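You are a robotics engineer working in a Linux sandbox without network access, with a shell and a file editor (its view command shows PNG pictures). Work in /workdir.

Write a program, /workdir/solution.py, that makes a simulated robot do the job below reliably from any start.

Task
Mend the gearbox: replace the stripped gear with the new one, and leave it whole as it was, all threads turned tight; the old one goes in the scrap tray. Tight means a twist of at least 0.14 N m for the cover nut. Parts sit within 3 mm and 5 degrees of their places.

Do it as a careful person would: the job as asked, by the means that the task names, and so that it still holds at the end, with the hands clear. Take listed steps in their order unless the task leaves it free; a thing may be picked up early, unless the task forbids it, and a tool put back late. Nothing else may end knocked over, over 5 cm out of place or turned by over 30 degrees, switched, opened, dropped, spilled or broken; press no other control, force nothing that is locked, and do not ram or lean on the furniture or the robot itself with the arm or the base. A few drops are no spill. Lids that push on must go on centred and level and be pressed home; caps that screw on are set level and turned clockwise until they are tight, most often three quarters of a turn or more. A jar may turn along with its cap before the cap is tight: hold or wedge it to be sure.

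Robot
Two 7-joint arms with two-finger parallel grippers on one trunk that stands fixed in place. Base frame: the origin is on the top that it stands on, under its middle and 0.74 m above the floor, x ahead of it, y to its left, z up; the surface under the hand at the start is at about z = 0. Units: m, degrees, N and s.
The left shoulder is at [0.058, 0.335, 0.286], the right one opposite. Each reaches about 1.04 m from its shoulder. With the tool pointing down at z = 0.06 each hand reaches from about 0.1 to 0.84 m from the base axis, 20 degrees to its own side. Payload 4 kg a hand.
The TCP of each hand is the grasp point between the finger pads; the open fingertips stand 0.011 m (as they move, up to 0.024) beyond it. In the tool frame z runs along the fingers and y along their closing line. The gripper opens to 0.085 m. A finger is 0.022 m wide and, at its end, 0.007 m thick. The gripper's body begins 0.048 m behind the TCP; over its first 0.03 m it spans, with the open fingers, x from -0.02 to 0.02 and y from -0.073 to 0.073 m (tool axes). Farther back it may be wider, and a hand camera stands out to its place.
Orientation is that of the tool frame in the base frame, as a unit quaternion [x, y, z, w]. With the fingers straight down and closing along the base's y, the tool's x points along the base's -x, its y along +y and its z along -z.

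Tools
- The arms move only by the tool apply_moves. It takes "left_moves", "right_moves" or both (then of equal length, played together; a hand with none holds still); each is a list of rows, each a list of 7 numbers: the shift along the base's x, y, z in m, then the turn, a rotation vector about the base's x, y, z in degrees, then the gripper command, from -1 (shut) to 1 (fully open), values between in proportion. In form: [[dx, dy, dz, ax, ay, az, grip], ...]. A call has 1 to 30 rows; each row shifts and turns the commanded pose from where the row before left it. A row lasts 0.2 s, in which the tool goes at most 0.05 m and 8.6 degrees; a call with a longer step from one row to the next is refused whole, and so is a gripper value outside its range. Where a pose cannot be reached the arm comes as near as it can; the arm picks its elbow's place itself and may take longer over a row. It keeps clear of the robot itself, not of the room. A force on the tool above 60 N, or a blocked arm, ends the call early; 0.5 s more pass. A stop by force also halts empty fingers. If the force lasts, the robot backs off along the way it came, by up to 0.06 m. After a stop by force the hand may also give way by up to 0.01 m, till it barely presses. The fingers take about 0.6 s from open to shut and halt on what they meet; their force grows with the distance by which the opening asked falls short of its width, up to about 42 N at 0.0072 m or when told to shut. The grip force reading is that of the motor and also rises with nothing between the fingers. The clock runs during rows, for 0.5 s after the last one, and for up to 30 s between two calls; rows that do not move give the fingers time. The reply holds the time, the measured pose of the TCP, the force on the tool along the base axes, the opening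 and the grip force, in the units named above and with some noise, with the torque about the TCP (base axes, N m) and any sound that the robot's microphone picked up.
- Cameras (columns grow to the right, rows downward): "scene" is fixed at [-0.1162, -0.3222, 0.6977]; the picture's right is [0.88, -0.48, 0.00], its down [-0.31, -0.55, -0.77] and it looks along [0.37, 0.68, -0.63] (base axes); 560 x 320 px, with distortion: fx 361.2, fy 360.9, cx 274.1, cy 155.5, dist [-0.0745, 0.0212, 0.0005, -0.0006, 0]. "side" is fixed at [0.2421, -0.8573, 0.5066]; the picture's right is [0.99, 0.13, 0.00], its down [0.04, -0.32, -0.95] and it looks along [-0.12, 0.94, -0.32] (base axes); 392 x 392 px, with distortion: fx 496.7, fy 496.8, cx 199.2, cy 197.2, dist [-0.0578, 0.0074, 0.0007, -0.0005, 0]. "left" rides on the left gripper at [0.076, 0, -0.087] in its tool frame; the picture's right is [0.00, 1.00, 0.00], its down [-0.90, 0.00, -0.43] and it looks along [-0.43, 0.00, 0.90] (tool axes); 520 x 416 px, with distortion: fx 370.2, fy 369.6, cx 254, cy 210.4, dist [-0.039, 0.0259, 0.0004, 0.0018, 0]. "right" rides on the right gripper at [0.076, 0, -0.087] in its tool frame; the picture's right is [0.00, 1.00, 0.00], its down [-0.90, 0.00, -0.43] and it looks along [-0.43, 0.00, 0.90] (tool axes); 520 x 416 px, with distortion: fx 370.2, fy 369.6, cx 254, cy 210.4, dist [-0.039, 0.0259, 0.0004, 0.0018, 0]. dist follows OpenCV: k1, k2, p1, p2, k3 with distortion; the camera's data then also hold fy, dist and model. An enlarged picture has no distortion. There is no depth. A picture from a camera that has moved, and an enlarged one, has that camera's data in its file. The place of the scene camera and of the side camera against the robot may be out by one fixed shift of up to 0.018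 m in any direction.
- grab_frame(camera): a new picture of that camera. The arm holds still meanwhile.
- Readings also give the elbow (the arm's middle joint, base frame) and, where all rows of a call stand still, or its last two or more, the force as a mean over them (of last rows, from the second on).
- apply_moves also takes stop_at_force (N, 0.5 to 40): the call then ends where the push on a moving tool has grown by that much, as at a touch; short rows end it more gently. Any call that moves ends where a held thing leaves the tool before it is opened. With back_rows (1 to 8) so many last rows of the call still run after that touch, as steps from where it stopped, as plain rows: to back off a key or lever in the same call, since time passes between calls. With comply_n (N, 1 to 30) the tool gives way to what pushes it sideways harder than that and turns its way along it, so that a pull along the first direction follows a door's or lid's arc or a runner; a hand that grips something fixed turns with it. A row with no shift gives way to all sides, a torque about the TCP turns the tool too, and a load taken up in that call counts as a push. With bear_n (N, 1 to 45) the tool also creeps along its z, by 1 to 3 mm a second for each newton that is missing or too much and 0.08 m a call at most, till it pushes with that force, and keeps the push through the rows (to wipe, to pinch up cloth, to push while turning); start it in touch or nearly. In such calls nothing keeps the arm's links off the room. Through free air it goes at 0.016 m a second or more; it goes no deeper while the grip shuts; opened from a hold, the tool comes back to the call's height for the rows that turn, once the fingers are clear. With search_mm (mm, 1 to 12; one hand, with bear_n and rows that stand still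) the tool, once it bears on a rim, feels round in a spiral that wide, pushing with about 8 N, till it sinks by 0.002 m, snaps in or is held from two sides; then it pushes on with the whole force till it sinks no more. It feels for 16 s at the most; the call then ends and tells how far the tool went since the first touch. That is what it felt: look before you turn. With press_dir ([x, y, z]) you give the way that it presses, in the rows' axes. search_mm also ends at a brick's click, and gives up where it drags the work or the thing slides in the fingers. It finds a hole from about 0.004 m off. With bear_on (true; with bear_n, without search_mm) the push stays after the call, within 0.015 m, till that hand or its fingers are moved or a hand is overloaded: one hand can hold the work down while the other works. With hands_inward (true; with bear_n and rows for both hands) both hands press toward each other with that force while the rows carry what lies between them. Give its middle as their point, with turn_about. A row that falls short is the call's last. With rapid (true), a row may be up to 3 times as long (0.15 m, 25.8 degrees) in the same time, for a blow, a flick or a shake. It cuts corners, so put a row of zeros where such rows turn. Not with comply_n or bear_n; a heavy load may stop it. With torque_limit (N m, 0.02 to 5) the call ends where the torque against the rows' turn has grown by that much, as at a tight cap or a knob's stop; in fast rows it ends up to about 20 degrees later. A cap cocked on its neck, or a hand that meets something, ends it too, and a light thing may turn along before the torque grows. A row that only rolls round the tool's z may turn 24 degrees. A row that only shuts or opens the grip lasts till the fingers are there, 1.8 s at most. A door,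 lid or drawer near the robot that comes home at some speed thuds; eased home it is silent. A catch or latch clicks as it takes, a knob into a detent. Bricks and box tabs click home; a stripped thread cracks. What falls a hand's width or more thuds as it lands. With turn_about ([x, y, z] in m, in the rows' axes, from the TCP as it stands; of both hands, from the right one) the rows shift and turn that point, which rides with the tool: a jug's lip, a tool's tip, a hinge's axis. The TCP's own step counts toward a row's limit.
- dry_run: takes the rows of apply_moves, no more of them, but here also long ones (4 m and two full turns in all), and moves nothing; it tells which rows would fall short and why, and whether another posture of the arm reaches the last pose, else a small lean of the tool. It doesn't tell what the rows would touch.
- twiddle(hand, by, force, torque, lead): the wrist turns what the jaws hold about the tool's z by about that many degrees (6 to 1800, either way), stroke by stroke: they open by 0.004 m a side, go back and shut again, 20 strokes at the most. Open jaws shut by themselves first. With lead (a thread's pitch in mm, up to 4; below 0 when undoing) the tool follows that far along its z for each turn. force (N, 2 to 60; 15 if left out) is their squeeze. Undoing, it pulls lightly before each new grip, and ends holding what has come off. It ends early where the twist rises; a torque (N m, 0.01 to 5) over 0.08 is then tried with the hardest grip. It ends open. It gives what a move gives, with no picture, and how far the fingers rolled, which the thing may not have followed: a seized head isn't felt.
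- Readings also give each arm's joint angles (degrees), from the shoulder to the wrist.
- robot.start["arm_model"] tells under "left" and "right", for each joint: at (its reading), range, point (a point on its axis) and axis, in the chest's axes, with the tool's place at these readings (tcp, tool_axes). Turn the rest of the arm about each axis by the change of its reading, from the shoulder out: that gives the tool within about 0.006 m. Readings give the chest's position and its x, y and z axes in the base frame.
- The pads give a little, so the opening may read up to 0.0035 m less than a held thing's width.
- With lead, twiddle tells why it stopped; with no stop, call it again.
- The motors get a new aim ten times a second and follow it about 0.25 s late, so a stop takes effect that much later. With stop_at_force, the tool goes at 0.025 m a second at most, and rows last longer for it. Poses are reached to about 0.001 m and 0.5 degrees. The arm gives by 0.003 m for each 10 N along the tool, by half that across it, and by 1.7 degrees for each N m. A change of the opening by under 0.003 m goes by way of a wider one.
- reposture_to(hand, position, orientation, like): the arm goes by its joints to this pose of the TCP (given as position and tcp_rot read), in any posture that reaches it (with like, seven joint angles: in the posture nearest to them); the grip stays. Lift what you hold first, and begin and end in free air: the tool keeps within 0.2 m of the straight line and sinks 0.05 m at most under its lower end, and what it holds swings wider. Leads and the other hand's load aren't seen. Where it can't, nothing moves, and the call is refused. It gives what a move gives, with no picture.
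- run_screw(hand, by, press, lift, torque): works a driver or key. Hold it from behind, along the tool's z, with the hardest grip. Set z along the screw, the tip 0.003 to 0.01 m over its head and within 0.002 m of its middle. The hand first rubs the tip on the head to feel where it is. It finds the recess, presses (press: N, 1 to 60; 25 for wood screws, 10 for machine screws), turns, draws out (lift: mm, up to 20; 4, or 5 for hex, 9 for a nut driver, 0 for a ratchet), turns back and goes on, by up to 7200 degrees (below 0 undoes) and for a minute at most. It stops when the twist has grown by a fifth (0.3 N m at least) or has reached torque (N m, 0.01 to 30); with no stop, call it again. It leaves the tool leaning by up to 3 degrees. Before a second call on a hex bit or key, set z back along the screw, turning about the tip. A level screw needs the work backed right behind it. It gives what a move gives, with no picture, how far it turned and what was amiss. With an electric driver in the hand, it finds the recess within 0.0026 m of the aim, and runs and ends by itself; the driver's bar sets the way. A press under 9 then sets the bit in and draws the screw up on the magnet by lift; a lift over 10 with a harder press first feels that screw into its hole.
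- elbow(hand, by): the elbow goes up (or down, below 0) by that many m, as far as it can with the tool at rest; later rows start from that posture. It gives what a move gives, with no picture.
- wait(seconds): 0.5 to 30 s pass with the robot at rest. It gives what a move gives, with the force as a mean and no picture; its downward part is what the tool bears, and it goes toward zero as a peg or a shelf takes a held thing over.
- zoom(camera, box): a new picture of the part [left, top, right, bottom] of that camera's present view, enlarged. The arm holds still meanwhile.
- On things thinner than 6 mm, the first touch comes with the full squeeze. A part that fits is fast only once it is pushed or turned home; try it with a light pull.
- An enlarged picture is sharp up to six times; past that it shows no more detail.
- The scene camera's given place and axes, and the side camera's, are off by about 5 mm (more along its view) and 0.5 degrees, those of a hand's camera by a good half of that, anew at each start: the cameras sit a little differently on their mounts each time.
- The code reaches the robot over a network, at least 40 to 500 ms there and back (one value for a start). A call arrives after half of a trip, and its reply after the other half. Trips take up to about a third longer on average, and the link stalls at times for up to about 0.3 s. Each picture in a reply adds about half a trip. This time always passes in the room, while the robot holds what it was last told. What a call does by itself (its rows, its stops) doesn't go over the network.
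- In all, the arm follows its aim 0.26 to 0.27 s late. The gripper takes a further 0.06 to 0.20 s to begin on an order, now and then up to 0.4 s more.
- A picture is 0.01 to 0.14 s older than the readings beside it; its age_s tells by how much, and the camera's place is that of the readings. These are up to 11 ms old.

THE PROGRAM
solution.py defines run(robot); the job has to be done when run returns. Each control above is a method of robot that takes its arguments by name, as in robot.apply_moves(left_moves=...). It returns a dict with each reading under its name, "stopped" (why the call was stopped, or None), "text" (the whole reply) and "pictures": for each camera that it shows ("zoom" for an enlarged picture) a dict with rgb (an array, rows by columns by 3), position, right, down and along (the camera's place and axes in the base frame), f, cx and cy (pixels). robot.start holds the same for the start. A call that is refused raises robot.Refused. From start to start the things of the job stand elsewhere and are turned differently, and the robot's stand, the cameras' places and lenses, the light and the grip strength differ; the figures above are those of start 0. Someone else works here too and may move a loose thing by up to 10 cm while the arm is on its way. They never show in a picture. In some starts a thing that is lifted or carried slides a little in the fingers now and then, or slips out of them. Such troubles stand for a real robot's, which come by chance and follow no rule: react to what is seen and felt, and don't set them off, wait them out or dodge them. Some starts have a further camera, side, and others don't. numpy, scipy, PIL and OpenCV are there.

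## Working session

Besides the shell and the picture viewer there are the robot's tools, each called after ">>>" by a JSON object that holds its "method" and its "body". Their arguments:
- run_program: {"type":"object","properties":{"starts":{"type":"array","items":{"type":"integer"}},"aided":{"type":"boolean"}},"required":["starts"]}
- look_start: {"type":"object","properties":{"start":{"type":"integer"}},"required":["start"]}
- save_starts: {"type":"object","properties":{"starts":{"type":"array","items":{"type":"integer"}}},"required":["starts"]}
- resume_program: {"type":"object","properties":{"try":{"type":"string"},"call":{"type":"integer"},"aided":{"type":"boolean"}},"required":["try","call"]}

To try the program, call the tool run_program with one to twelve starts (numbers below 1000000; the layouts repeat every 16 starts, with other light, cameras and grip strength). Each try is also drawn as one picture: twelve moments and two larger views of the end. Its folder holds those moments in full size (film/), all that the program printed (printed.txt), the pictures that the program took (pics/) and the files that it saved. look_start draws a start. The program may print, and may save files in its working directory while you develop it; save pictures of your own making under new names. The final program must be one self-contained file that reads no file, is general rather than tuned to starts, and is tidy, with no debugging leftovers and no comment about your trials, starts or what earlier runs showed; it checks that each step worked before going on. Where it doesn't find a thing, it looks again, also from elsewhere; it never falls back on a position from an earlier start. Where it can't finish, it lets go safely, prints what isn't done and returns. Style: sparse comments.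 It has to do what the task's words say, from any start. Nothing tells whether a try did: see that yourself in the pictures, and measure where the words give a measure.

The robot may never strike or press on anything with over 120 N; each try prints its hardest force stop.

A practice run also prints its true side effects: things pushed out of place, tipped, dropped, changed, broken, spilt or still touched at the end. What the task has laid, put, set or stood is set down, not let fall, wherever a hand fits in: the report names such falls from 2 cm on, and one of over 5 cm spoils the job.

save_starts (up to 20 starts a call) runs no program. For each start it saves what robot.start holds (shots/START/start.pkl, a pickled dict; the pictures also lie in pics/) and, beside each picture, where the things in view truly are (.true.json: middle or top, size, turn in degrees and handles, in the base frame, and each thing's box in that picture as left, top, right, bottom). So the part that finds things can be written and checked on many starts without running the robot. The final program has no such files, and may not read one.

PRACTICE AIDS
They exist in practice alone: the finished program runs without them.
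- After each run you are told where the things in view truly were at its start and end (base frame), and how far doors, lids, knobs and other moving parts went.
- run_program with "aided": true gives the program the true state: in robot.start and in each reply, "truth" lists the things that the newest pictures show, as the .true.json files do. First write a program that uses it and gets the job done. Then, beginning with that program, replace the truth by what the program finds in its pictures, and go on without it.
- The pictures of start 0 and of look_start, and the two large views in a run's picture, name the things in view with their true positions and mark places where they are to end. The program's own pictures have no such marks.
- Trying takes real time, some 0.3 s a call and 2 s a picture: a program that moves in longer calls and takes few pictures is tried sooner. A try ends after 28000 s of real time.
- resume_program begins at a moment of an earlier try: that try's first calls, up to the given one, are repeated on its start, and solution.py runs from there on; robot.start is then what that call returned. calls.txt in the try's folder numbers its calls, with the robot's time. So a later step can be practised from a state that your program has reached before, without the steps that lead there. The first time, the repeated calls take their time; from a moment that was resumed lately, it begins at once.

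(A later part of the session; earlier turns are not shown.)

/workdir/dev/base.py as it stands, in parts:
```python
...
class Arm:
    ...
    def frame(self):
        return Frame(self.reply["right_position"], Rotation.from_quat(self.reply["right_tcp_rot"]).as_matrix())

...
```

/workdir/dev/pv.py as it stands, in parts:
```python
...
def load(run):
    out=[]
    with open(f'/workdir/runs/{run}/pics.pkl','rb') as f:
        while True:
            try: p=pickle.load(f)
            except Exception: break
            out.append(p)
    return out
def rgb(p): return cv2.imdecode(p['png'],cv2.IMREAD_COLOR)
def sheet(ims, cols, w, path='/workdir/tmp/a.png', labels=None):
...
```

```bash
cd /workdir; tail -22 runs/029_start2/log.txt | cut -c1-220; echo; tail -32 runs/029_start6/log.txt | head -24 | cut -c1-240; echo; tail -14 runs/029_start8/log.txt | head -8 | cut -c1-300
```

```text
155 app5 t262.5 [43.9 173.2 58.4] y-90.2 l0.3 F[0.2, -0.6, -0.8] M[0.0, -0.04, 0.02] w12.0 g20 stop=3 new g[215, 293, 20] y62 t37 strip[44, 173, 28] y-91 t0 stopped in row 4 (right hand): the force on the tool changed by
# short 0.0002
156 app1 t263.7 [43.8 173.1 58.3] y-90.2 l0.3 F[0.5, -0.7, 0.0] M[-0.02, -0.01, 0.0] w21.9 g0  
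157 app3 t265.1 [45.5 173.4 88.3] y-90.3 l0.4 F[-0.7, 0.5, 0.4] M[0.0, 0.02, -0.01] w21.9 g0  
158 pic wide stripped gear
159 pic look stripped gear
# released stripped gear [0.0, 1.0, 0.0] 0.0 101.0
# == pick new gear
160 app1 t266.9 [45.1 173.4 88.0] y-90.2 l0.2 F[-0.3, 0.4, 0.1] M[-0.01, 0.0, 0.01] w21.9 g0  
161 dry ok
162 app13 t270.8 [239.8 186.4 83.9] y-89.7 l0.1 F[0.5, 0.7, 0.5] M[0.01, 0.01, -0.02] w21.9 g0  forme[37, -192, 20] y-92 t0 
163 pic wide new gear
164 pic look new gear
165 app1 t272.7 [239.8 186.4 84.3] y-89.7 l0.2 F[-0.2, 0.3, 0.0] M[0.02, 0.03, -0.01] w29.7 g0  
166 app10 t275.5 [241.6 186.2 184.8] y-89.8 l0.2 F[-0.2, -0.8, 0.3] M[-0.01, -0.04, 0.01] w29.7 g0  forme[125, -192, 20] y-90 t0 
167 app1 t276.9 [241.4 186.1 184.4] y-89.7 l0.1 F[-1.0, 0.0, -0.4] M[-0.01, 0.0, 0.0] w85.0 g0  
168 app12 t280.1 [219.4 18.4 281.9] y-180.0 l8.0 F[0.6, 0.0, -0.3] M[0.0, 0.02, -0.02] w85.0 g0  forme[37, -192, 20] y-92 t0 
169 pic after trouble
170 app8 t283.6 [220.2 240.5 283.3] y-179.9 l8.1 F[0.4, -0.2, 0.9] M[-0.01, 0.0, 0.02] w85.0 g0  
171 pic after trouble
172 app10 t287.6 [200.9 120.1 280.8] y-254.8 l8.2 F[-0.8, -0.2, 0.6] M[0.0, 0.04, 0.04] w85.0 g0  
173 pic after trouble

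305 dry ok
306 app10 t333.6 [47.0 125.4 37.4] y-285.0 l0.3 F[-0.1, -0.1, -1.1] M[-0.01, 0.03, -0.03] w66.4 g0  
307 app1 t334.4 [47.7 123.5 40.4] y-285.0 l0.4 F[-0.1, 0.1, -1.2] M[-0.04, -0.02, -0.03] w66.4 g0  
308 pic wide cover
309 pic look cover
310 app1 t335.3 [48.3 124.7 39.3] y-285.0 l0.4 F[-0.2, 1.0, 0.0] M[0.01, 0.02, 0.01] w66.4 g0  
311 app1 t336.1 [50.1 125.0 40.7] y-285.0 l0.4 F[0.3, 0.5, -0.4] M[0.03, 0.02, -0.02] w66.4 g0  
312 app1 t336.9 [48.2 124.7 39.5] y-285.0 l0.4 F[-1.0, -0.8, 0.1] M[0.0, -0.04, 0.01] w66.4 g0  
313 app1 t337.7 [49.4 124.1 40.2] y-285.0 l0.4 F[0.3, -1.1, 0.4] M[0.01, 0.0, 0.01] w66.4 g0  
314 app5 t339.2 [48.7 124.6 18.5] y-285.0 l0.4 F[-0.1, 0.2, -0.1] M[0.02, -0.01, -0.02] w66.4 g0 stop=4 
315 app1 t340.0 [48.8 124.4 20.5] y-285.0 l0.4 F[-0.2, 0.7, -0.2] M[-0.01, 0.04, -0.04] w66.4 g0  
316 app1 t340.8 [48.9 124.8 21.3] y-285.0 l0.4 F[0.0, 0.2, -0.1] M[0.0, -0.01, -0.01] w66.4 g0  
317 app1 t342.5 [48.8 124.9 21.4] y-285.0 l0.2 F[-0.6, -0.9, -1.1] M[0.04, -0.01, 0.01] w54.1 g21  
318 pic held cover
319 app3 t343.8 [48.3 126.7 33.3] y-285.0 l0.2 F[-1.0, -0.4, -0.2] M[-0.03, -0.03, 0.0] w54.1 g22 stop=10 cover[48, 127, 16] y-105 t0 
# == bring cover [0.16, 0.19, 0.054]
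320 rep t346.3 [48.5 126.5 33.0] y-285.0 l0.4 F[-0.6, -0.7, -0.2] M[0.0, -0.04, 0.01] w54.1 g21  cover[48, 126, 16] y-105 t0 
321 dry ok
322 app8 t348.8 [160.4 191.7 118.2] y-270.0 l0.2 F[0.4, -1.3, 0.6] M[0.0, -0.02, -0.02] w45.8 g1  spind[160, 173, 57] y-90 t1 cover[161, 191, 74] y-89 t6 
323 pic lost cover
324 wai t350.4 [159.9 191.8 118.0] y-270.0 l0.3 F[-0.1, 0.1, 0.0] M[-0.01, 0.0, 0.02] w0.1 g17 seco=1 spind[160, 173, 57] y-90 t0 cover[160, 190, 58] y-91 t0 
325 pic lost cover
# LOST cover [0.16, 0.19, 0.054] 0.0
326 app1 t351.6 [159.9 191.8 117.9] y-270.0 l0.3 F[0.0, -0.8, 0.3] M[0.0, -0.03, -0.04] w30.0 g0  

90 rep t186.1 [57.7 124.6 57.5] y-90.6 l0.2 F[-0.6, 0.3, -0.5] M[0.01, -0.02, 0.0] w65.5 g0  
91 dry ok
92 app8 t188.8 [158.9 191.3 102.1] y-90.0 l0.0 F[0.4, 0.4, 0.4] M[0.0, 0.01, -0.01] w65.5 g0  forme[37, -192, 20] y-92 t0 
93 pic wide cover
94 pic look cover
95 app1 t190.4 [160.6 190.3 102.2] y-90.0 l0.1 F[0.4, -0.1, -0.1] M[0.01, 0.08, 0.01] w65.5 g0  
96 app6 t192.3 [159.9 190.5 74.5] y-90.0 l0.1 F[0.5, -0.7, 0.7] M[-0.02, -0.01, -0.03] w65.5 g0 stop=4 
97 app1 t193.9 [160.0 190.5 74.5] y-90.0 l0.1 F[0.1, 0.8, -0.5] M[-0.04, 0.01, 0.01] w53.9 g44  
```

```bash
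cd /workdir; tail -7 runs/029_start8/log.txt | cut -c1-300; grep -n -B6 -A6 'SLID nut' runs/029_start8/log.txt | cut -c1-200; grep -n -B6 -A3 'SLID' runs/029_start6/log.txt | cut -c1-200; for s in 0 10; do echo; sed -n '/== tighten/,$p' runs/029_start$s/log.txt | grep -v '^[0-9]* app1 .*[^)]$' | cut -c1-190 | grep -E 'torq|cover|==|stop=' ; done
```

```text
97 app1 t193.9 [160.0 190.5 74.5] y-90.0 l0.1 F[0.1, 0.8, -0.5] M[-0.04, 0.01, 0.01] w53.9 g44  
98 pic held cover
99 app10 t197.0 [160.4 191.2 113.9] y-90.0 l0.1 F[0.1, -0.4, -1.5] M[0.0, -0.01, 0.0] w53.9 g45 stop=10 cover[160, 191, 98] y-90 t0 
100 dry ok
# == bring cover [0.1937, -0.0515, 0.0]
101 dry ok
102 app13 t202.3 [194.0 -52.1 88.4] y-90.2 l-0.1 F[1.7, -0.4, 0.0] M[0.04, 0.11, 0.0] w0.0 g30  cover[173, -53, 4] y-96 t0 coil [384, -360, 133] y-90 t0 stopped in row 13 (right hand): the held thing left the tool; the commanded pose is now the measured one
76-# == bring nut [0.0577, 0.1254, 0.0]
77-73 rep t164.4 [160.4 228.6 104.9] y-92.9 l-0.2 F[-0.1, -0.1, -0.4] M[-0.02, -0.01, -0.02] w19.8 g45  nut[160, 228, 79] y59 t1 
78-74 rep t166.5 [160.4 228.6 104.8] y-92.9 l-0.3 F[-0.4, 0.8, -0.2] M[-0.01, 0.0, 0.0] w19.8 g44  
79-75 dry ok
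80-76 app15 t170.8 [56.1 125.4 58.4] y-90.6 l0.2 F[-0.2, 0.6, -0.8] M[0.07, 0.01, -0.01] w19.8 g44  nut[56, 125, 31] y62 t0 forme[213, -192, 20] y-88 t0 
81-77 pic held nut
82:# SLID nut [-0.542, 0.0471, 7.0981] tilt 0.0
83-78 pic over nut
84-79 app4 t172.9 [57.7 128.0 40.4] y-90.6 l0.2 F[-0.7, 0.2, -0.6] M[-0.02, -0.01, -0.03] w19.8 g45 stop=4 nut[57, 128, 14] y62 t0 
85-80 app1 t173.8 [57.6 125.5 37.6] y-90.6 l0.2 F[0.0, 0.2, -0.7] M[0.0, -0.01, -0.02] w19.8 g45  nut[57, 126, 11] y62 t0 
86-81 app1 t174.9 [57.5 125.7 37.9] y-90.6 l0.3 F[0.1, 0.2, 0.0] M[-0.01, 0.02, 0.07] w19.8 g45  
87-82 app1 t175.8 [57.8 126.7 38.1] y-90.6 l0.2 F[0.2, -0.1, -0.3] M[-0.04, 0.04, -0.01] w19.8 g45  nut[58, 127, 11] y62 t0 
88-83 app1 t176.8 [57.9 126.7 38.7] y-90.6 l0.3 F[0.0, 0.3, -0.3] M[0.01, -0.03, -0.03] w19.8 g45  nut[58, 127, 12] y62 t0 
181-166 pic held stripped gear
182-167 app9 t244.6 [160.3 196.6 112.6] y-105.0 l0.3 F[-0.7, 0.1, -0.6] M[0.0, -0.03, -0.02] w12.2 g22 stop=10 strip[161, 197, 83] y-90 t0 
183-# == bring stripped gear [0.209, 0.003, 0.004]
184-168 dry ok
185-169 app9 t247.2 [208.5 3.9 91.5] y-105.0 l0.3 F[-0.6, 0.3, -0.2] M[-0.02, 0.03, -0.03] w11.8 g22  strip[209, 4, 59] y-93 t0 forme[125, -192, 20] y-90 t0 coil [384, -360, 133] y-90 t0 
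186-170 pic held stripped gear
187:# SLID stripped gear [0.0631, 0.3404, 2.401] tilt 0.0
188-171 pic over stripped gear
189-172 app6 t249.2 [208.6 3.0 64.3] y-105.0 l0.3 F[0.2, -1.2, -0.2] M[-0.03, 0.03, -0.04] w11.8 g22 stop=4 strip[209, 3, 31] y-93 t0 
190-173 app1 t249.9 [208.9 3.3 64.6] y-105.0 l0.3 F[0.0, 0.3, 0.0] M[0.03, 0.01, -0.03] w11.8 g22  strip[209, 4, 32] y-93 t0 

# == tighten
347 app8 t419.1 [159.8 226.9 93.2] y-285.3 l-0.4 F[-0.4, -5.4, 0.0] M[-0.08, -0.01, 0.01] w20.1 g42 torq=0.08 nut[160, 228, 73] y-170 t0 
351 app8 t429.0 [159.7 227.3 91.8] y-285.0 l-0.3 F[-0.3, -4.8, 1.2] M[-0.04, 0.06, 0.02] w20.0 g42 torq=0.08 nut[160, 228, 73] y-3 t0 
355 app8 t438.5 [160.0 227.7 90.5] y-284.5 l-0.5 F[-0.7, 0.3, 0.0] M[0.0, 0.01, -0.02] w20.0 g42 torq=0.08 nut[160, 228, 72] y164 t0 
359 app8 t447.1 [159.9 227.3 91.0] y-285.5 l-0.4 F[-0.5, -4.8, 1.5] M[-0.16, -0.1, 0.02] w20.2 g41 torq=0.08 nut[160, 228, 72] y-28 t0 
363 app8 t456.5 [160.1 227.4 90.3] y-285.0 l-0.3 F[0.5, -3.0, 0.6] M[0.02, -0.03, 0.05] w20.2 g42 torq=0.08 nut[160, 228, 71] y140 t0 
368 app8 t466.1 [159.9 227.6 90.2] y-285.1 l-0.4 F[-0.6, -4.1, 2.6] M[-0.05, 0.08, 0.03] w19.7 g42 torq=0.08 nut[160, 228, 71] y-53 t0 
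369 app11 t470.7 [160.0 228.4 86.2] y-91.9 l-0.2 F[-0.5, 0.3, 0.8] M[0.01, 0.04, 0.0] w27.7 g0  spind[162, 172, 57] y-150 t4 cover[161, 190, 58] y-87 t0 
372 app8 t475.5 [159.9 226.9 88.7] y-284.5 l-0.5 F[-1.8, -0.3, 0.6] M[-0.02, -0.04, 0.05] w19.6 g42 torq=0.08 nut[160, 228, 70] y115 t0 
373 app10 t479.4 [159.6 228.3 86.8] y-92.8 l-0.2 F[-0.1, -0.7, 0.6] M[0.0, -0.06, 0.01] w27.8 g0  new g[161, 197, 47] y-96 t2 spind[163, 172, 57] y-150 t6 cover[162, 190, 58] y-86 t0 
376 app8 t484.3 [159.8 226.7 87.6] y-285.2 l-0.3 F[-0.6, -3.2, 2.5] M[-0.04, -0.04, -0.01] w20.0 g42 torq=0.08 nut[160, 228, 70] y-77 t0 
381 app24 t496.4 [159.7 227.6 88.8] y-284.8 l-0.4 F[-2.1, -2.2, 1.4] M[0.01, 0.07, -0.02] w19.9 g42 torq=0.08 nut[160, 228, 69] y91 t0 
386 app24 t505.1 [160.0 227.7 87.7] y-135.0 l-0.5 F[0.6, -1.3, -0.6] M[-0.11, -0.15, 0.0] w19.9 g42 torq=0.08 spind[163, 172, 57] y-154 t6 nut[160, 228, 69] y49 t0 stopped in row 7 (right ha
389 app24 t508.8 [160.2 227.8 87.6] y-95.5 l-0.3 F[-1.2, 0.0, 1.3] M[0.04, 0.14, -0.08] w20.1 g42 torq=0.08 nut[160, 228, 69] y46 t0 stopped in row 2 (right hand): the torque grew by the amo
392 app24 t512.0 [160.1 228.1 88.9] y-94.3 l-0.3 F[-0.9, 0.5, 0.0] M[-0.04, -0.08, -0.03] w20.2 g42 torq=0.08 spind[163, 172, 57] y-154 t7 nut[160, 228, 69] y45 t0 stopped in row 2 (right ha
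# == slip
395 app30 t519.9 [159.8 227.5 87.8] y-175.1 l-0.1 F[-0.2, -1.2, -0.7] M[0.01, -0.03, -0.1] w19.9 g42 torq=0.19 nut[160, 228, 69] y32 t0 stopped in row 9 (right hand): the torque grew by the 
398 app30 t524.0 [160.4 227.9 88.2] y-162.4 l-0.2 F[-0.3, -0.4, 1.0] M[0.11, 0.0, -0.17] w19.9 g42 torq=0.19 stopped in row 3 (right hand): the torque grew by the amount asked; the commanded
401 app30 t527.7 [160.4 228.0 88.4] y-161.1 l-0.3 F[0.1, -0.4, -0.2] M[0.16, -0.01, -0.05] w20.3 g42 torq=0.19 nut[160, 228, 69] y33 t0 stopped in row 3 (right hand): the torque grew by the 
# == press
411 app4 t536.7 [160.2 227.5 100.2] y-173.6 l0.1 F[-0.4, -0.2, 1.4] M[0.01, 0.04, 0.0] w11.8 g0 stop=4 stopped in row 4 (right hand): the force on the tool changed by as much as was asked; t
414 app30 t543.7 [161.0 228.9 100.3] y-180.2 l0.1 F[0.0, -0.5, 1.0] M[-0.03, 0.02, 0.02] w12.3 g0 torq=0.2 stopped in row 8 (right hand): the held thing left the tool; the commanded pose is 
417 app4 t546.9 [160.1 228.2 100.2] y-173.9 l0.0 F[-0.2, -0.8, 0.1] M[-0.04, 0.0, -0.01] w11.6 g0 stop=4 stopped in row 4 (right hand): the force on the tool changed by as much as was asked;
420 app30 t559.2 [164.2 228.6 100.3] y-200.5 l0.2 F[0.4, -1.4, 0.2] M[-0.03, 0.01, 0.03] w11.9 g0 torq=0.2 spind[163, 173, 57] y-154 t6 stopped in row 28 (right hand): the torque grew by the
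424 app4 t563.8 [160.1 228.3 100.2] y-174.2 l-0.1 F[0.1, -0.6, -0.2] M[0.05, 0.0, -0.02] w11.7 g0 stop=4 stopped in row 4 (right hand): the force on the tool changed by as much as was asked;
427 app30 t572.6 [161.3 229.4 100.3] y-185.2 l0.1 F[-0.7, 0.8, 0.8] M[0.03, -0.07, 0.01] w11.5 g0 torq=0.2 nut[160, 228, 69] y32 t0 stopped in row 13 (right hand): the torque grew by the amo

# == tighten
293 app8 t396.2 [159.7 227.2 92.7] y-285.5 l0.3 F[1.1, -3.5, -1.1] M[-0.03, -0.03, 0.02] w20.1 g22 torq=0.08 nut[160, 228, 73] y-161 t0 
298 app8 t406.0 [159.9 227.5 92.4] y-284.9 l0.3 F[-0.7, -2.5, -1.0] M[-0.03, -0.01, -0.01] w20.1 g22 torq=0.08 nut[160, 228, 73] y7 t0 
302 app8 t414.6 [160.0 227.5 90.9] y-285.3 l0.2 F[-0.3, -3.3, 0.9] M[-0.06, -0.03, 0.02] w20.1 g21 torq=0.08 nut[160, 228, 72] y175 t0 
306 app8 t423.5 [159.6 227.0 90.3] y-285.2 l0.2 F[-0.3, -4.3, -0.1] M[-0.01, 0.0, 0.0] w19.9 g22 torq=0.08 nut[160, 228, 72] y-17 t0 
312 app8 t434.6 [159.8 227.0 90.5] y-284.5 l0.5 F[-1.0, -7.4, 3.7] M[-0.12, 0.0, 0.03] w19.8 g22 torq=0.08 nut[160, 228, 71] y150 t0 
313 app10 t438.9 [161.2 228.7 87.4] y-93.0 l0.2 F[-0.5, -0.5, -1.0] M[0.02, 0.01, 0.05] w27.7 g0  new g[160, 197, 46] y-64 t0 spind[161, 173, 57] y-90 t3 cover[161, 190, 58] y-88 t0 
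317 app8 t444.6 [159.9 227.2 89.3] y-285.1 l0.1 F[-0.2, -3.5, -0.4] M[-0.03, -0.03, 0.01] w19.8 g22 torq=0.08 nut[160, 228, 71] y-41 t0 
318 app11 t448.4 [161.0 229.1 86.3] y-92.4 l0.3 F[0.5, 0.7, 0.2] M[0.02, 0.0, 0.0] w27.9 g0  new g[161, 197, 47] y-64 t2 spind[163, 173, 57] y-89 t7 cover[162, 190, 58] y-86 t0 
322 app8 t454.0 [159.5 226.6 89.6] y-284.7 l0.1 F[0.7, -1.4, 1.1] M[-0.07, -0.02, 0.04] w20.0 g22 torq=0.08 nut[160, 228, 70] y128 t0 
323 app10 t457.9 [160.4 228.6 85.8] y-92.9 l0.2 F[-0.1, -0.8, -0.2] M[0.02, 0.02, 0.0] w28.0 g0  new g[161, 197, 47] y-66 t2 spind[163, 172, 57] y-89 t6 cover[162, 190, 58] y-87 t0 
327 app8 t463.9 [159.7 227.3 88.4] y-285.5 l0.3 F[0.0, -2.9, 0.9] M[-0.06, 0.0, -0.01] w20.1 g22 torq=0.08 nut[160, 228, 70] y-64 t0 
328 app11 t467.9 [160.9 227.9 85.7] y-92.4 l0.2 F[-0.2, -1.5, 2.8] M[-0.02, 0.06, -0.02] w28.1 g0  new g[161, 197, 47] y-67 t3 spind[163, 172, 57] y-89 t8 cover[162, 190, 58] y-86 t0 
332 app24 t476.1 [159.8 226.7 88.9] y-284.7 l0.3 F[2.0, -3.6, 1.5] M[-0.04, -0.02, 0.02] w19.9 g22 torq=0.08 nut[160, 228, 69] y104 t0 
337 app24 t485.6 [161.1 228.3 88.7] y-148.7 l0.3 F[-0.2, -0.5, 0.2] M[0.02, -0.04, -0.09] w20.0 g22 torq=0.08 spind[163, 173, 57] y-89 t6 nut[160, 228, 69] y51 t0 stopped in row 8 (right han
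341 app24 t490.4 [159.9 228.5 88.3] y-94.9 l0.2 F[-0.6, -0.3, 0.5] M[0.0, -0.07, -0.03] w19.9 g22 torq=0.08 nut[160, 228, 69] y56 t0 stopped in row 2 (right hand): the torque grew by the amo
344 app24 t494.0 [159.9 228.1 88.2] y-96.3 l0.2 F[-0.2, -1.0, 0.2] M[0.0, 0.03, -0.04] w20.0 g21 torq=0.08 stopped in row 2 (right hand): the torque grew by the amount asked; the commanded p
# == slip
347 app30 t506.9 [159.8 227.8 87.8] y-218.6 l0.2 F[-0.6, -2.2, 0.2] M[-0.01, -0.05, 0.14] w19.8 g22 torq=0.19 nut[160, 228, 69] y44 t0 
350 app30 t521.7 [159.8 227.7 87.3] y-219.3 l0.3 F[0.7, 0.9, -0.1] M[-0.02, 0.02, 0.08] w20.0 g22 torq=0.19 nut[160, 228, 69] y42 t0 
353 app30 t536.5 [159.2 228.0 87.8] y-219.0 l0.5 F[-1.0, -2.4, 1.2] M[-0.09, 0.02, 0.09] w20.1 g21 torq=0.19 nut[160, 228, 69] y40 t0 
# == press
361 app4 t544.5 [159.9 228.3 100.2] y-174.3 l-0.1 F[-0.9, -0.3, 1.0] M[-0.04, -0.05, 0.02] w12.0 g0 stop=4 stopped in row 4 (right hand): the force on the tool changed by as much as was aske
364 app30 t552.6 [161.2 229.4 100.2] y-183.0 l0.3 F[-0.3, -1.3, 2.0] M[0.0, 0.03, 0.04] w11.9 g0 torq=0.2 stopped in row 11 (right hand): the torque grew by the amount asked; the commanded p
370 app4 t558.3 [160.5 227.1 100.3] y-174.3 l0.0 F[0.1, 0.1, 1.4] M[-0.01, 0.05, -0.03] w11.9 g0 stop=4 stopped in row 4 (right hand): the force on the tool changed by as much as was asked; 
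373 app30 t564.7 [160.9 228.4 100.3] y-180.0 l0.3 F[0.0, -0.8, 1.0] M[0.04, 0.01, -0.02] w12.0 g0 torq=0.2 nut[160, 228, 69] y39 t0 stopped in row 7 (right hand): the held thing left the too
376 app4 t567.7 [160.1 228.5 100.2] y-174.0 l-0.0 F[0.0, -0.9, 0.6] M[-0.02, 0.02, 0.0] w12.0 g0 stop=4 stopped in row 4 (right hand): the force on the tool changed by as much as was asked; 
379 app30 t577.3 [160.6 229.6 100.3] y-203.8 l0.0 F[0.8, 2.0, 2.2] M[0.01, -0.01, 0.01] w11.8 g0 torq=0.2 
```

```bash
cd /workdir; for s in 0 3 4 7 9 10 11 12; do f=runs/029_start$s/log.txt; echo "s$s g$(grep -o ' g[0-9]* ' $f | tr -d ' g' | sort -n | tail -1) off: $(sed -n '1,/== tighten/p' $f | grep -o 'nut\[[^]]*\] y[-0-9]*' | tail -3 | sed 's/nut\[[0-9]*, [0-9]*, //' | tr '\n' ' ') | $(sed -n '/== tighten/,/== slip/p' $f | grep -o 'nut\[[^]]*\] y[-0-9]*' | sed 's/.*y//' | uniq | tail -5 | tr '\n' ' ') | slip $(sed -n '/== slip/,/== press/p' $f | grep -o 'nut\[[^]]*\] y[-0-9]*' | sed 's/.*y//' | tr '\n' ' ') stops $(sed -n '/== slip/,/== press/p' $f | grep -c 'torque grew') | press $(sed -n '/== press/,$p' $f | grep -o 'nut\[[^]]*\] y[-0-9]*' | sed 's/.*y//' | tr '\n' ' ')"; done; sed -n '/== press/,$p' runs/029_start10/log.txt | cut -c1-170 | sed -n 5,26p
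```

```text
s0 g42 off: 81] y47 75] y47 75] y48  | -77 91 49 46 45  | slip 32 33  stops 3 | press 32 
s3 g35 off: 81] y58 81] y58 75] y58  | -64 -65 103 57 54  | slip 54 46 43  stops 3 | press 
s4 g30 off: 77] y45 81] y45 75] y45  | -79 90 45 44 43  | slip 33 28 27  stops 2 | press 
s7 g42 off: 81] y66 75] y66 75] y66  | -56 112 65 63 62  | slip 62 62 53 50 51 49  stops 3 | press 50 49 50 
s9 g39 off: 81] y45 81] y45 75] y45  | -77 91 46 42 40  | slip 32 33  stops 3 | press 
s10 g22 off: 82] y53 81] y53 75] y53  | 128 -64 104 51 56  | slip 44 42 40  stops 0 | press 39 40 39 
s11 g26 off: 81] y44 75] y44 75] y44  | 114 -78 91 45 42  | slip 32 29 27  stops 1 | press 
s12 g46 off: 81] y60 75] y60 75] y60  | 61 62 59 60 56  | slip 57 56 45 45 40 39  stops 2 | press 
358 app6 t541.5 [160.6 228.9 103.7] y-174.2 l-0.1 F[-0.4, 0.4, 0.5] M[0.01, 0.01, -0.01] w12.0 g0  
359 app1 t542.3 [160.7 227.4 105.1] y-174.3 l0.0 F[-0.1, -0.3, 0.3] M[-0.02, -0.03, 0.0] w12.0 g0  
360 app1 t543.1 [159.9 228.2 104.1] y-174.3 l0.0 F[0.2, 0.2, -0.2] M[0.02, -0.01, 0.0] w12.0 g0  
361 app4 t544.5 [159.9 228.3 100.2] y-174.3 l-0.1 F[-0.9, -0.3, 1.0] M[-0.04, -0.05, 0.02] w12.0 g0 stop=4 stopped in row 4 (right hand): the force on the tool changed by
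362 app6 t546.3 [159.8 228.8 100.3] y-174.3 l0.1 F[0.0, -3.9, 19.5] M[-0.34, -0.03, -0.01] w12.6 g2  
363 app5 t547.9 [159.6 229.4 100.0] y-174.3 l0.3 F[-0.3, -7.9, 33.5] M[-0.58, 0.0, 0.07] w13.8 g4  
364 app30 t552.6 [161.2 229.4 100.2] y-183.0 l0.3 F[-0.3, -1.3, 2.0] M[0.0, 0.03, 0.04] w11.9 g0 torq=0.2 stopped in row 11 (right hand): the torque grew by the amount as
365 app1 t553.4 [161.7 229.8 104.4] y-183.1 l0.3 F[-0.5, -0.2, -1.1] M[-0.02, 0.0, -0.01] w11.9 g0  nut[160, 228, 69] y39 t0 
366 app2 t554.4 [159.8 228.9 104.2] y-174.2 l-0.1 F[0.5, -0.8, -0.3] M[-0.01, -0.01, -0.01] w11.9 g0  
367 app1 t555.2 [160.7 228.3 104.3] y-174.3 l-0.1 F[0.5, 0.0, -0.8] M[-0.02, -0.01, 0.03] w11.9 g0  
368 app1 t556.0 [158.7 227.7 104.1] y-174.3 l0.0 F[0.3, -0.3, 0.8] M[-0.03, 0.0, 0.02] w11.9 g0  
369 app1 t556.8 [160.5 228.3 104.3] y-174.3 l-0.1 F[0.0, -0.3, 0.1] M[0.01, -0.01, -0.01] w11.9 g0  
370 app4 t558.3 [160.5 227.1 100.3] y-174.3 l0.0 F[0.1, 0.1, 1.4] M[-0.01, 0.05, -0.03] w11.9 g0 stop=4 stopped in row 4 (right hand): the force on the tool changed by as
371 app6 t560.1 [160.5 227.9 100.1] y-174.3 l0.2 F[0.7, -8.2, 21.5] M[-0.36, 0.0, -0.01] w13.0 g3  
372 app5 t561.7 [160.5 228.3 100.0] y-174.3 l0.1 F[-2.4, -10.3, 32.5] M[-0.52, 0.08, -0.06] w13.7 g5  nut[160, 228, 69] y40 t0 
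373 app30 t564.7 [160.9 228.4 100.3] y-180.0 l0.3 F[0.0, -0.8, 1.0] M[0.04, 0.01, -0.02] w12.0 g0 torq=0.2 nut[160, 228, 69] y39 t0 stopped in row 7 (right hand): the hel
374 app1 t565.5 [161.5 228.8 104.5] y-180.1 l0.3 F[-0.5, 0.7, 0.0] M[-0.03, 0.03, 0.0] w12.0 g0  
375 app1 t566.3 [160.4 227.9 104.0] y-173.9 l-0.1 F[-0.4, -0.5, -0.5] M[0.0, -0.02, -0.03] w12.0 g0  
376 app4 t567.7 [160.1 228.5 100.2] y-174.0 l-0.0 F[0.0, -0.9, 0.6] M[-0.02, 0.02, 0.0] w12.0 g0 stop=4 stopped in row 4 (right hand): the force on the tool changed by as
377 app6 t569.5 [159.9 229.1 100.2] y-174.0 l0.1 F[-0.8, -5.6, 19.9] M[-0.31, -0.02, -0.01] w13.4 g2  
378 app5 t570.7 [159.6 229.5 100.2] y-174.0 l-0.0 F[0.8, -0.4, 0.7] M[0.01, -0.01, -0.02] w11.8 g0  stopped in row 4 (right hand): the held thing left the tool; the comma
379 app30 t577.3 [160.6 229.6 100.3] y-203.8 l0.0 F[0.8, 2.0, 2.2] M[0.01, -0.01, 0.01] w11.8 g0 torq=0.2 
```

```bash
cd /workdir; python3 - <<'EOF'
import sys; sys.path.insert(0,'/workdir/dev')
from pv import *
ims=[];lab=[]
for s in (0,2,3,4,5,6,7,8,9,10,11,12):
    P=load(f'029_start{s}')
    ims.append(rgb([p for p in P if p['tag']=='survey'][1])); lab.append(s)
sheet(ims,4,400,labels=lab)
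EOF
```

```text
(no output)
```

View /workdir/tmp/a.png

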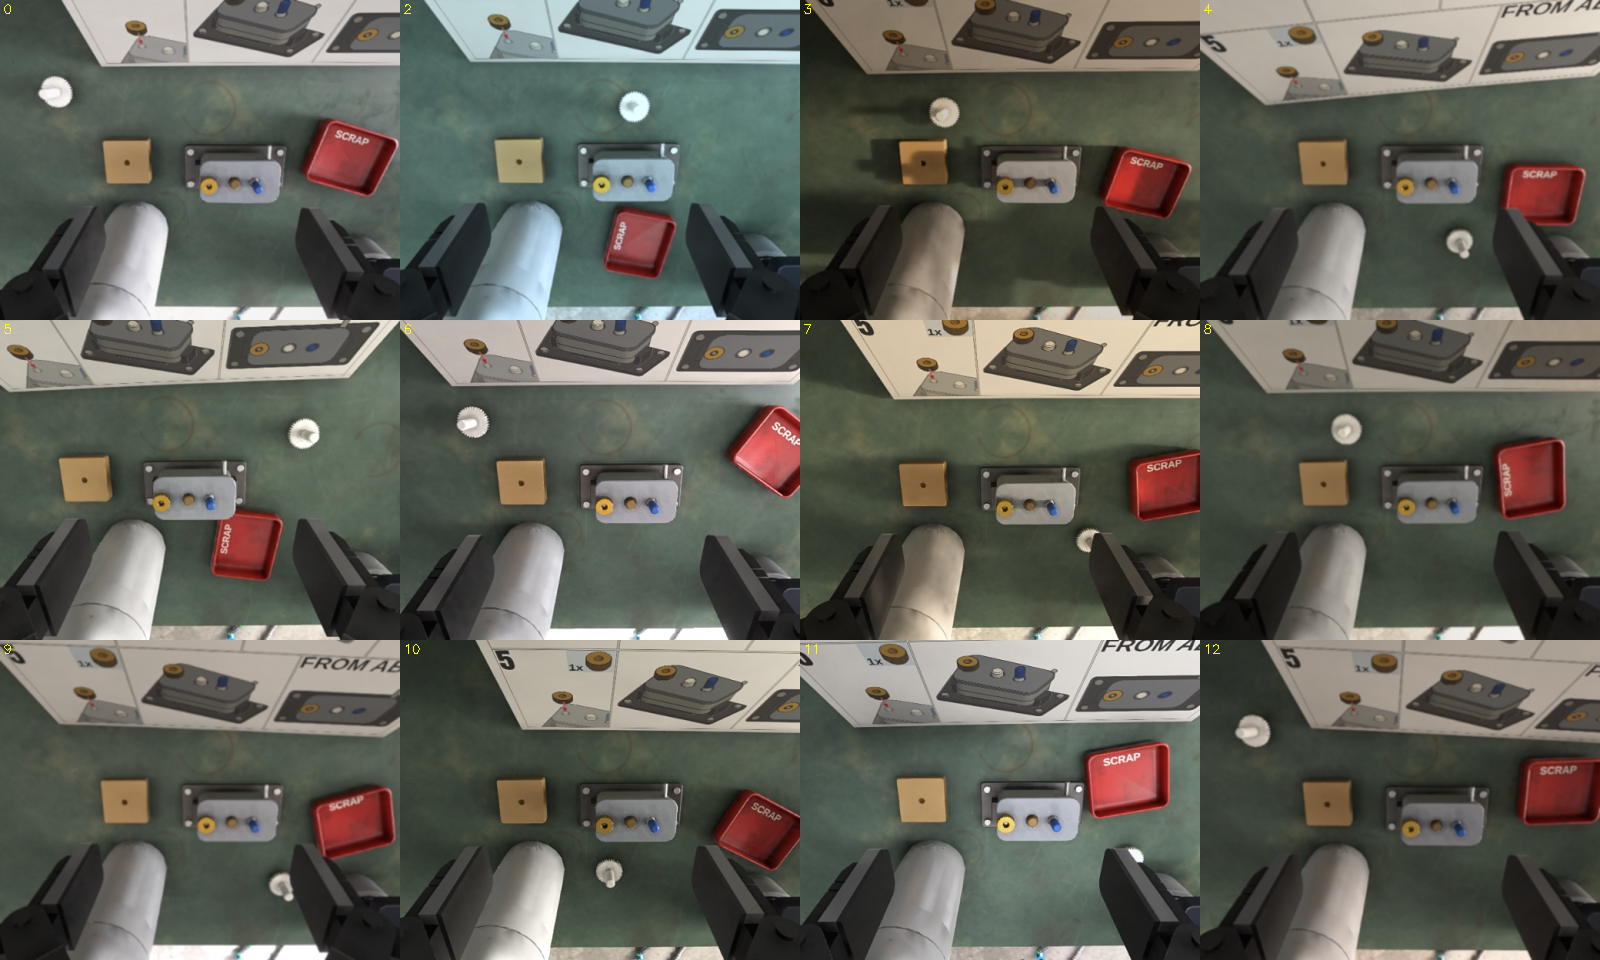

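```bash
cd /workdir; grep -n 'new g\[' runs/029_start2/log.txt | cut -c1-150; python3 - <<'EOF'
import sys; sys.path.insert(0,'/workdir/dev')
from pv import *
ims=[];lab=[]
for s,ks in ((3,(0,1,2)),(2,(3,4)),(7,(2,))):
    P=[p for p in load(f'029_start{s}') if p['tag']=='box']
    for k in ks: ims.append(rgb(P[k])); lab.append((s,k))
sheet(ims,3,520,labels=lab)
EOF
```

```text
1:1 rep t3.5 [371.6 57.7 266.2] y0.1 l-0.2 F[0.1, -0.2, -0.5] M[0.0, 0.0, 0.01] w85.2 g0  new g[241, 186, 24] y70 t0 spind[160, 173, 57] y-90 t0 cover
151:136 app7 t238.3 [158.2 197.0 103.0] y-90.3 l0.2 F[-0.8, 1.2, -1.2] M[0.03, -0.03, -0.01] w22.0 g0  new g[224, 262, 20] y64 t37 
152:137 app1 t239.2 [160.2 197.1 106.4] y-90.2 l0.3 F[-0.5, 0.6, 0.4] M[-0.01, 0.03, 0.0] w22.0 g0  new g[224, 264, 20] y63 t37 
155:140 app7 t242.2 [160.9 197.4 73.5] y-90.2 l0.3 F[-0.5, -0.2, 0.2] M[-0.03, 0.0, -0.02] w22.0 g0 stop=4 new g[224, 269, 20] y62 t37 
156:141 app1 t243.2 [160.4 196.8 76.2] y-90.2 l0.3 F[-0.6, -0.1, 0.0] M[0.02, 0.04, 0.02] w22.0 g0  new g[223, 270, 20] y62 t37 
157:142 app1 t244.4 [160.0 197.1 76.4] y-90.2 l0.3 F[-0.4, 0.0, 0.3] M[0.02, 0.05, 0.01] w12.0 g21  new g[223, 271, 20] y62 t37 
159:144 app9 t247.4 [160.2 195.7 113.2] y-90.2 l0.3 F[-0.4, -0.6, -0.7] M[-0.02, 0.0, -0.02] w12.0 g20 stop=10 new g[221, 275, 20] y62 t37 strip[160, 
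161:145 rep t250.2 [160.3 195.7 112.8] y-90.2 l0.3 F[0.2, -0.9, -0.5] M[-0.02, -0.01, -0.03] w12.0 g21  new g[220, 279, 20] y62 t37 strip[160, 196, 82
163:147 app14 t254.2 [45.1 171.5 94.1] y-90.2 l0.4 F[0.0, -0.1, 1.0] M[0.02, 0.0, 0.01] w12.0 g20  new g[218, 284, 20] y62 t37 strip[45, 171, 64] y-91
166:150 app6 t257.0 [43.7 171.4 61.4] y-90.2 l0.3 F[1.1, 0.1, -0.4] M[0.0, -0.01, -0.02] w12.0 g21 stop=4 new g[217, 287, 20] y62 t37 strip[44, 171, 3
167:151 app1 t258.0 [44.8 172.2 63.0] y-90.3 l0.3 F[-0.3, 0.9, 0.7] M[0.02, 0.0, -0.01] w12.0 g20  new g[216, 289, 20] y62 t37 strip[45, 172, 33] y-91
168:152 app1 t258.9 [43.8 171.0 62.3] y-90.2 l0.3 F[-0.2, -0.2, 0.2] M[0.0, -0.02, 0.01] w12.0 g21  new g[216, 290, 20] y62 t37 strip[44, 171, 32] y-9
169:153 app1 t259.9 [44.9 172.5 63.8] y-90.3 l0.3 F[0.2, -0.6, -1.6] M[-0.02, -0.01, -0.04] w12.0 g21  new g[216, 291, 20] y62 t37 strip[45, 172, 34] 
170:154 app1 t260.9 [43.2 172.0 63.6] y-90.2 l0.3 F[0.3, 0.1, -1.0] M[-0.01, -0.01, 0.0] w12.0 g20  new g[215, 292, 20] y62 t37 strip[43, 172, 33] y-9
171:155 app5 t262.5 [43.9 173.2 58.4] y-90.2 l0.3 F[0.2, -0.6, -0.8] M[0.0, -0.04, 0.02] w12.0 g20 stop=3 new g[215, 293, 20] y62 t37 strip[44, 173, 2
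```

View /workdir/tmp/a.png

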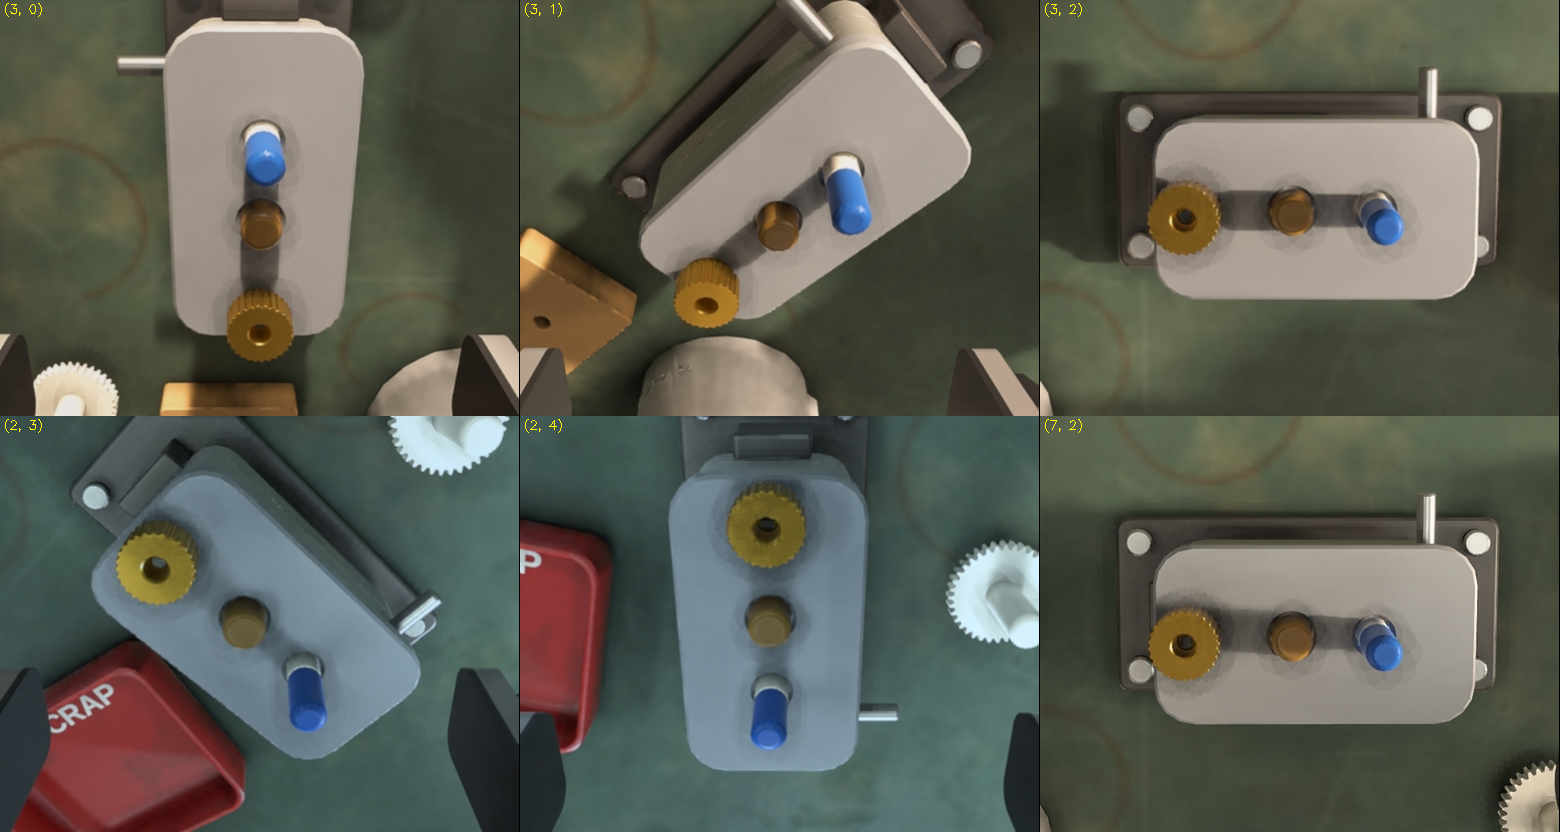

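```bash
cd /workdir; cat > dev/col1.py <<'EOF'
import sys; sys.path.insert(0,'/workdir/dev')
from pv import *
import glob
def proj(p,X):
    R=np.array([p['right'],p['down'],p['along']]); c=(np.array(X,float)-p['position'])@R.T
    return np.stack([p['cx']+p['f']*c[...,0]/c[...,2],p['cy']+p['f']*c[...,1]/c[...,2]],-1),c[...,2]
def patch(im,uv,r):
    u,v=int(uv[0]),int(uv[1]); r=max(1,int(r))
    if not(r<u<im.shape[1]-r and r<v<im.shape[0]-r): return None
    return np.median(im[v-r:v+r+1,u-r:u+r+1].reshape(-1,3),0)
for s in (0,2,3,4,5,6,7,8,9,10,11,12):
    P=load(f'029_start{s}'); out=[]
    for p in P:
        if p['tag'] in('survey','wide nut','wide cover','wide new gear','over stripped gear'):
            im=rgb(p).astype(float)+2
            a=np.log(im[...,0]/im[...,1]); b=np.log(im[...,2]/im[...,1])
            g=-(a+b)/2; m=(g>np.percentile(g,70))&(im[...,1]>35)
            out.append('%5.2f %5.2f %3d'%(np.median(a[m]),np.median(b[m]),np.median(im[...,1][m])))
    print(s,' | '.join(out[:8]))
EOF
python3 dev/col1.py
```

```text
0 -0.14 -0.10  96 | -0.13 -0.10  92 | -0.14 -0.10  96 | -0.14 -0.09  80 | -0.13 -0.10 100 | -0.15 -0.09  78 | -0.15 -0.11 100 | -0.15 -0.12  86
2 -0.30 -0.07 107 | -0.29 -0.07 112 | -0.30 -0.07 110 | -0.32 -0.08  92 | -0.29 -0.07  95 | -0.30 -0.08 103 | -0.30 -0.06  84 | -0.29 -0.07  85
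3 -0.06 -0.26  80 | -0.06 -0.28  63 | -0.06 -0.27  75 | -0.07 -0.26  64 | -0.06 -0.27  73 | -0.07 -0.27  55 | -0.07 -0.28  88 | -0.05 -0.28  82
4 -0.13 -0.17  93 | -0.12 -0.16  77 | -0.12 -0.17  77 | -0.11 -0.16  76 | -0.12 -0.16  77 | -0.13 -0.17  81 | -0.12 -0.16  96 | -0.13 -0.16  79
5 -0.14 -0.16  99 | -0.13 -0.15  95 | -0.14 -0.16  99
6 -0.12 -0.12  93 | -0.12 -0.12  91 | -0.12 -0.12 101 | -0.13 -0.12 104 | -0.12 -0.12  97 | -0.13 -0.12  71 | -0.12 -0.13  99 | -0.13 -0.13  76
7 -0.10 -0.24  83 | -0.10 -0.24  84 | -0.10 -0.25  74 | -0.10 -0.26  97 | -0.10 -0.25  86 | -0.11 -0.24  70 | -0.10 -0.26  89 | -0.10 -0.25  64
8 -0.11 -0.18  85 | -0.11 -0.18  73 | -0.12 -0.18  73 | -0.12 -0.18  72 | -0.11 -0.18  75
9 -0.12 -0.15  85 | -0.11 -0.15  83 | -0.11 -0.15  80 | -0.10 -0.16  66 | -0.11 -0.14  86 | -0.12 -0.16  72 | -0.12 -0.16  82 | -0.13 -0.14  83
10 -0.14 -0.19  67 | -0.14 -0.18  68 | -0.14 -0.19  67 | -0.15 -0.18  69 | -0.14 -0.19  60 | -0.12 -0.18  65 | -0.14 -0.19  68 | -0.16 -0.19  58
11 -0.14 -0.11 132 | -0.15 -0.11 101 | -0.15 -0.11 111 | -0.16 -0.12 102 | -0.15 -0.11 127 | -0.14 -0.12  93 | -0.14 -0.12 120 | -0.16 -0.12 105
12 -0.10 -0.18  63 | -0.11 -0.16  65 | -0.10 -0.17  62 | -0.11 -0.17  66 | -0.10 -0.17  63 | -0.12 -0.18  55 | -0.09 -0.17  73 | -0.13 -0.18  55
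```

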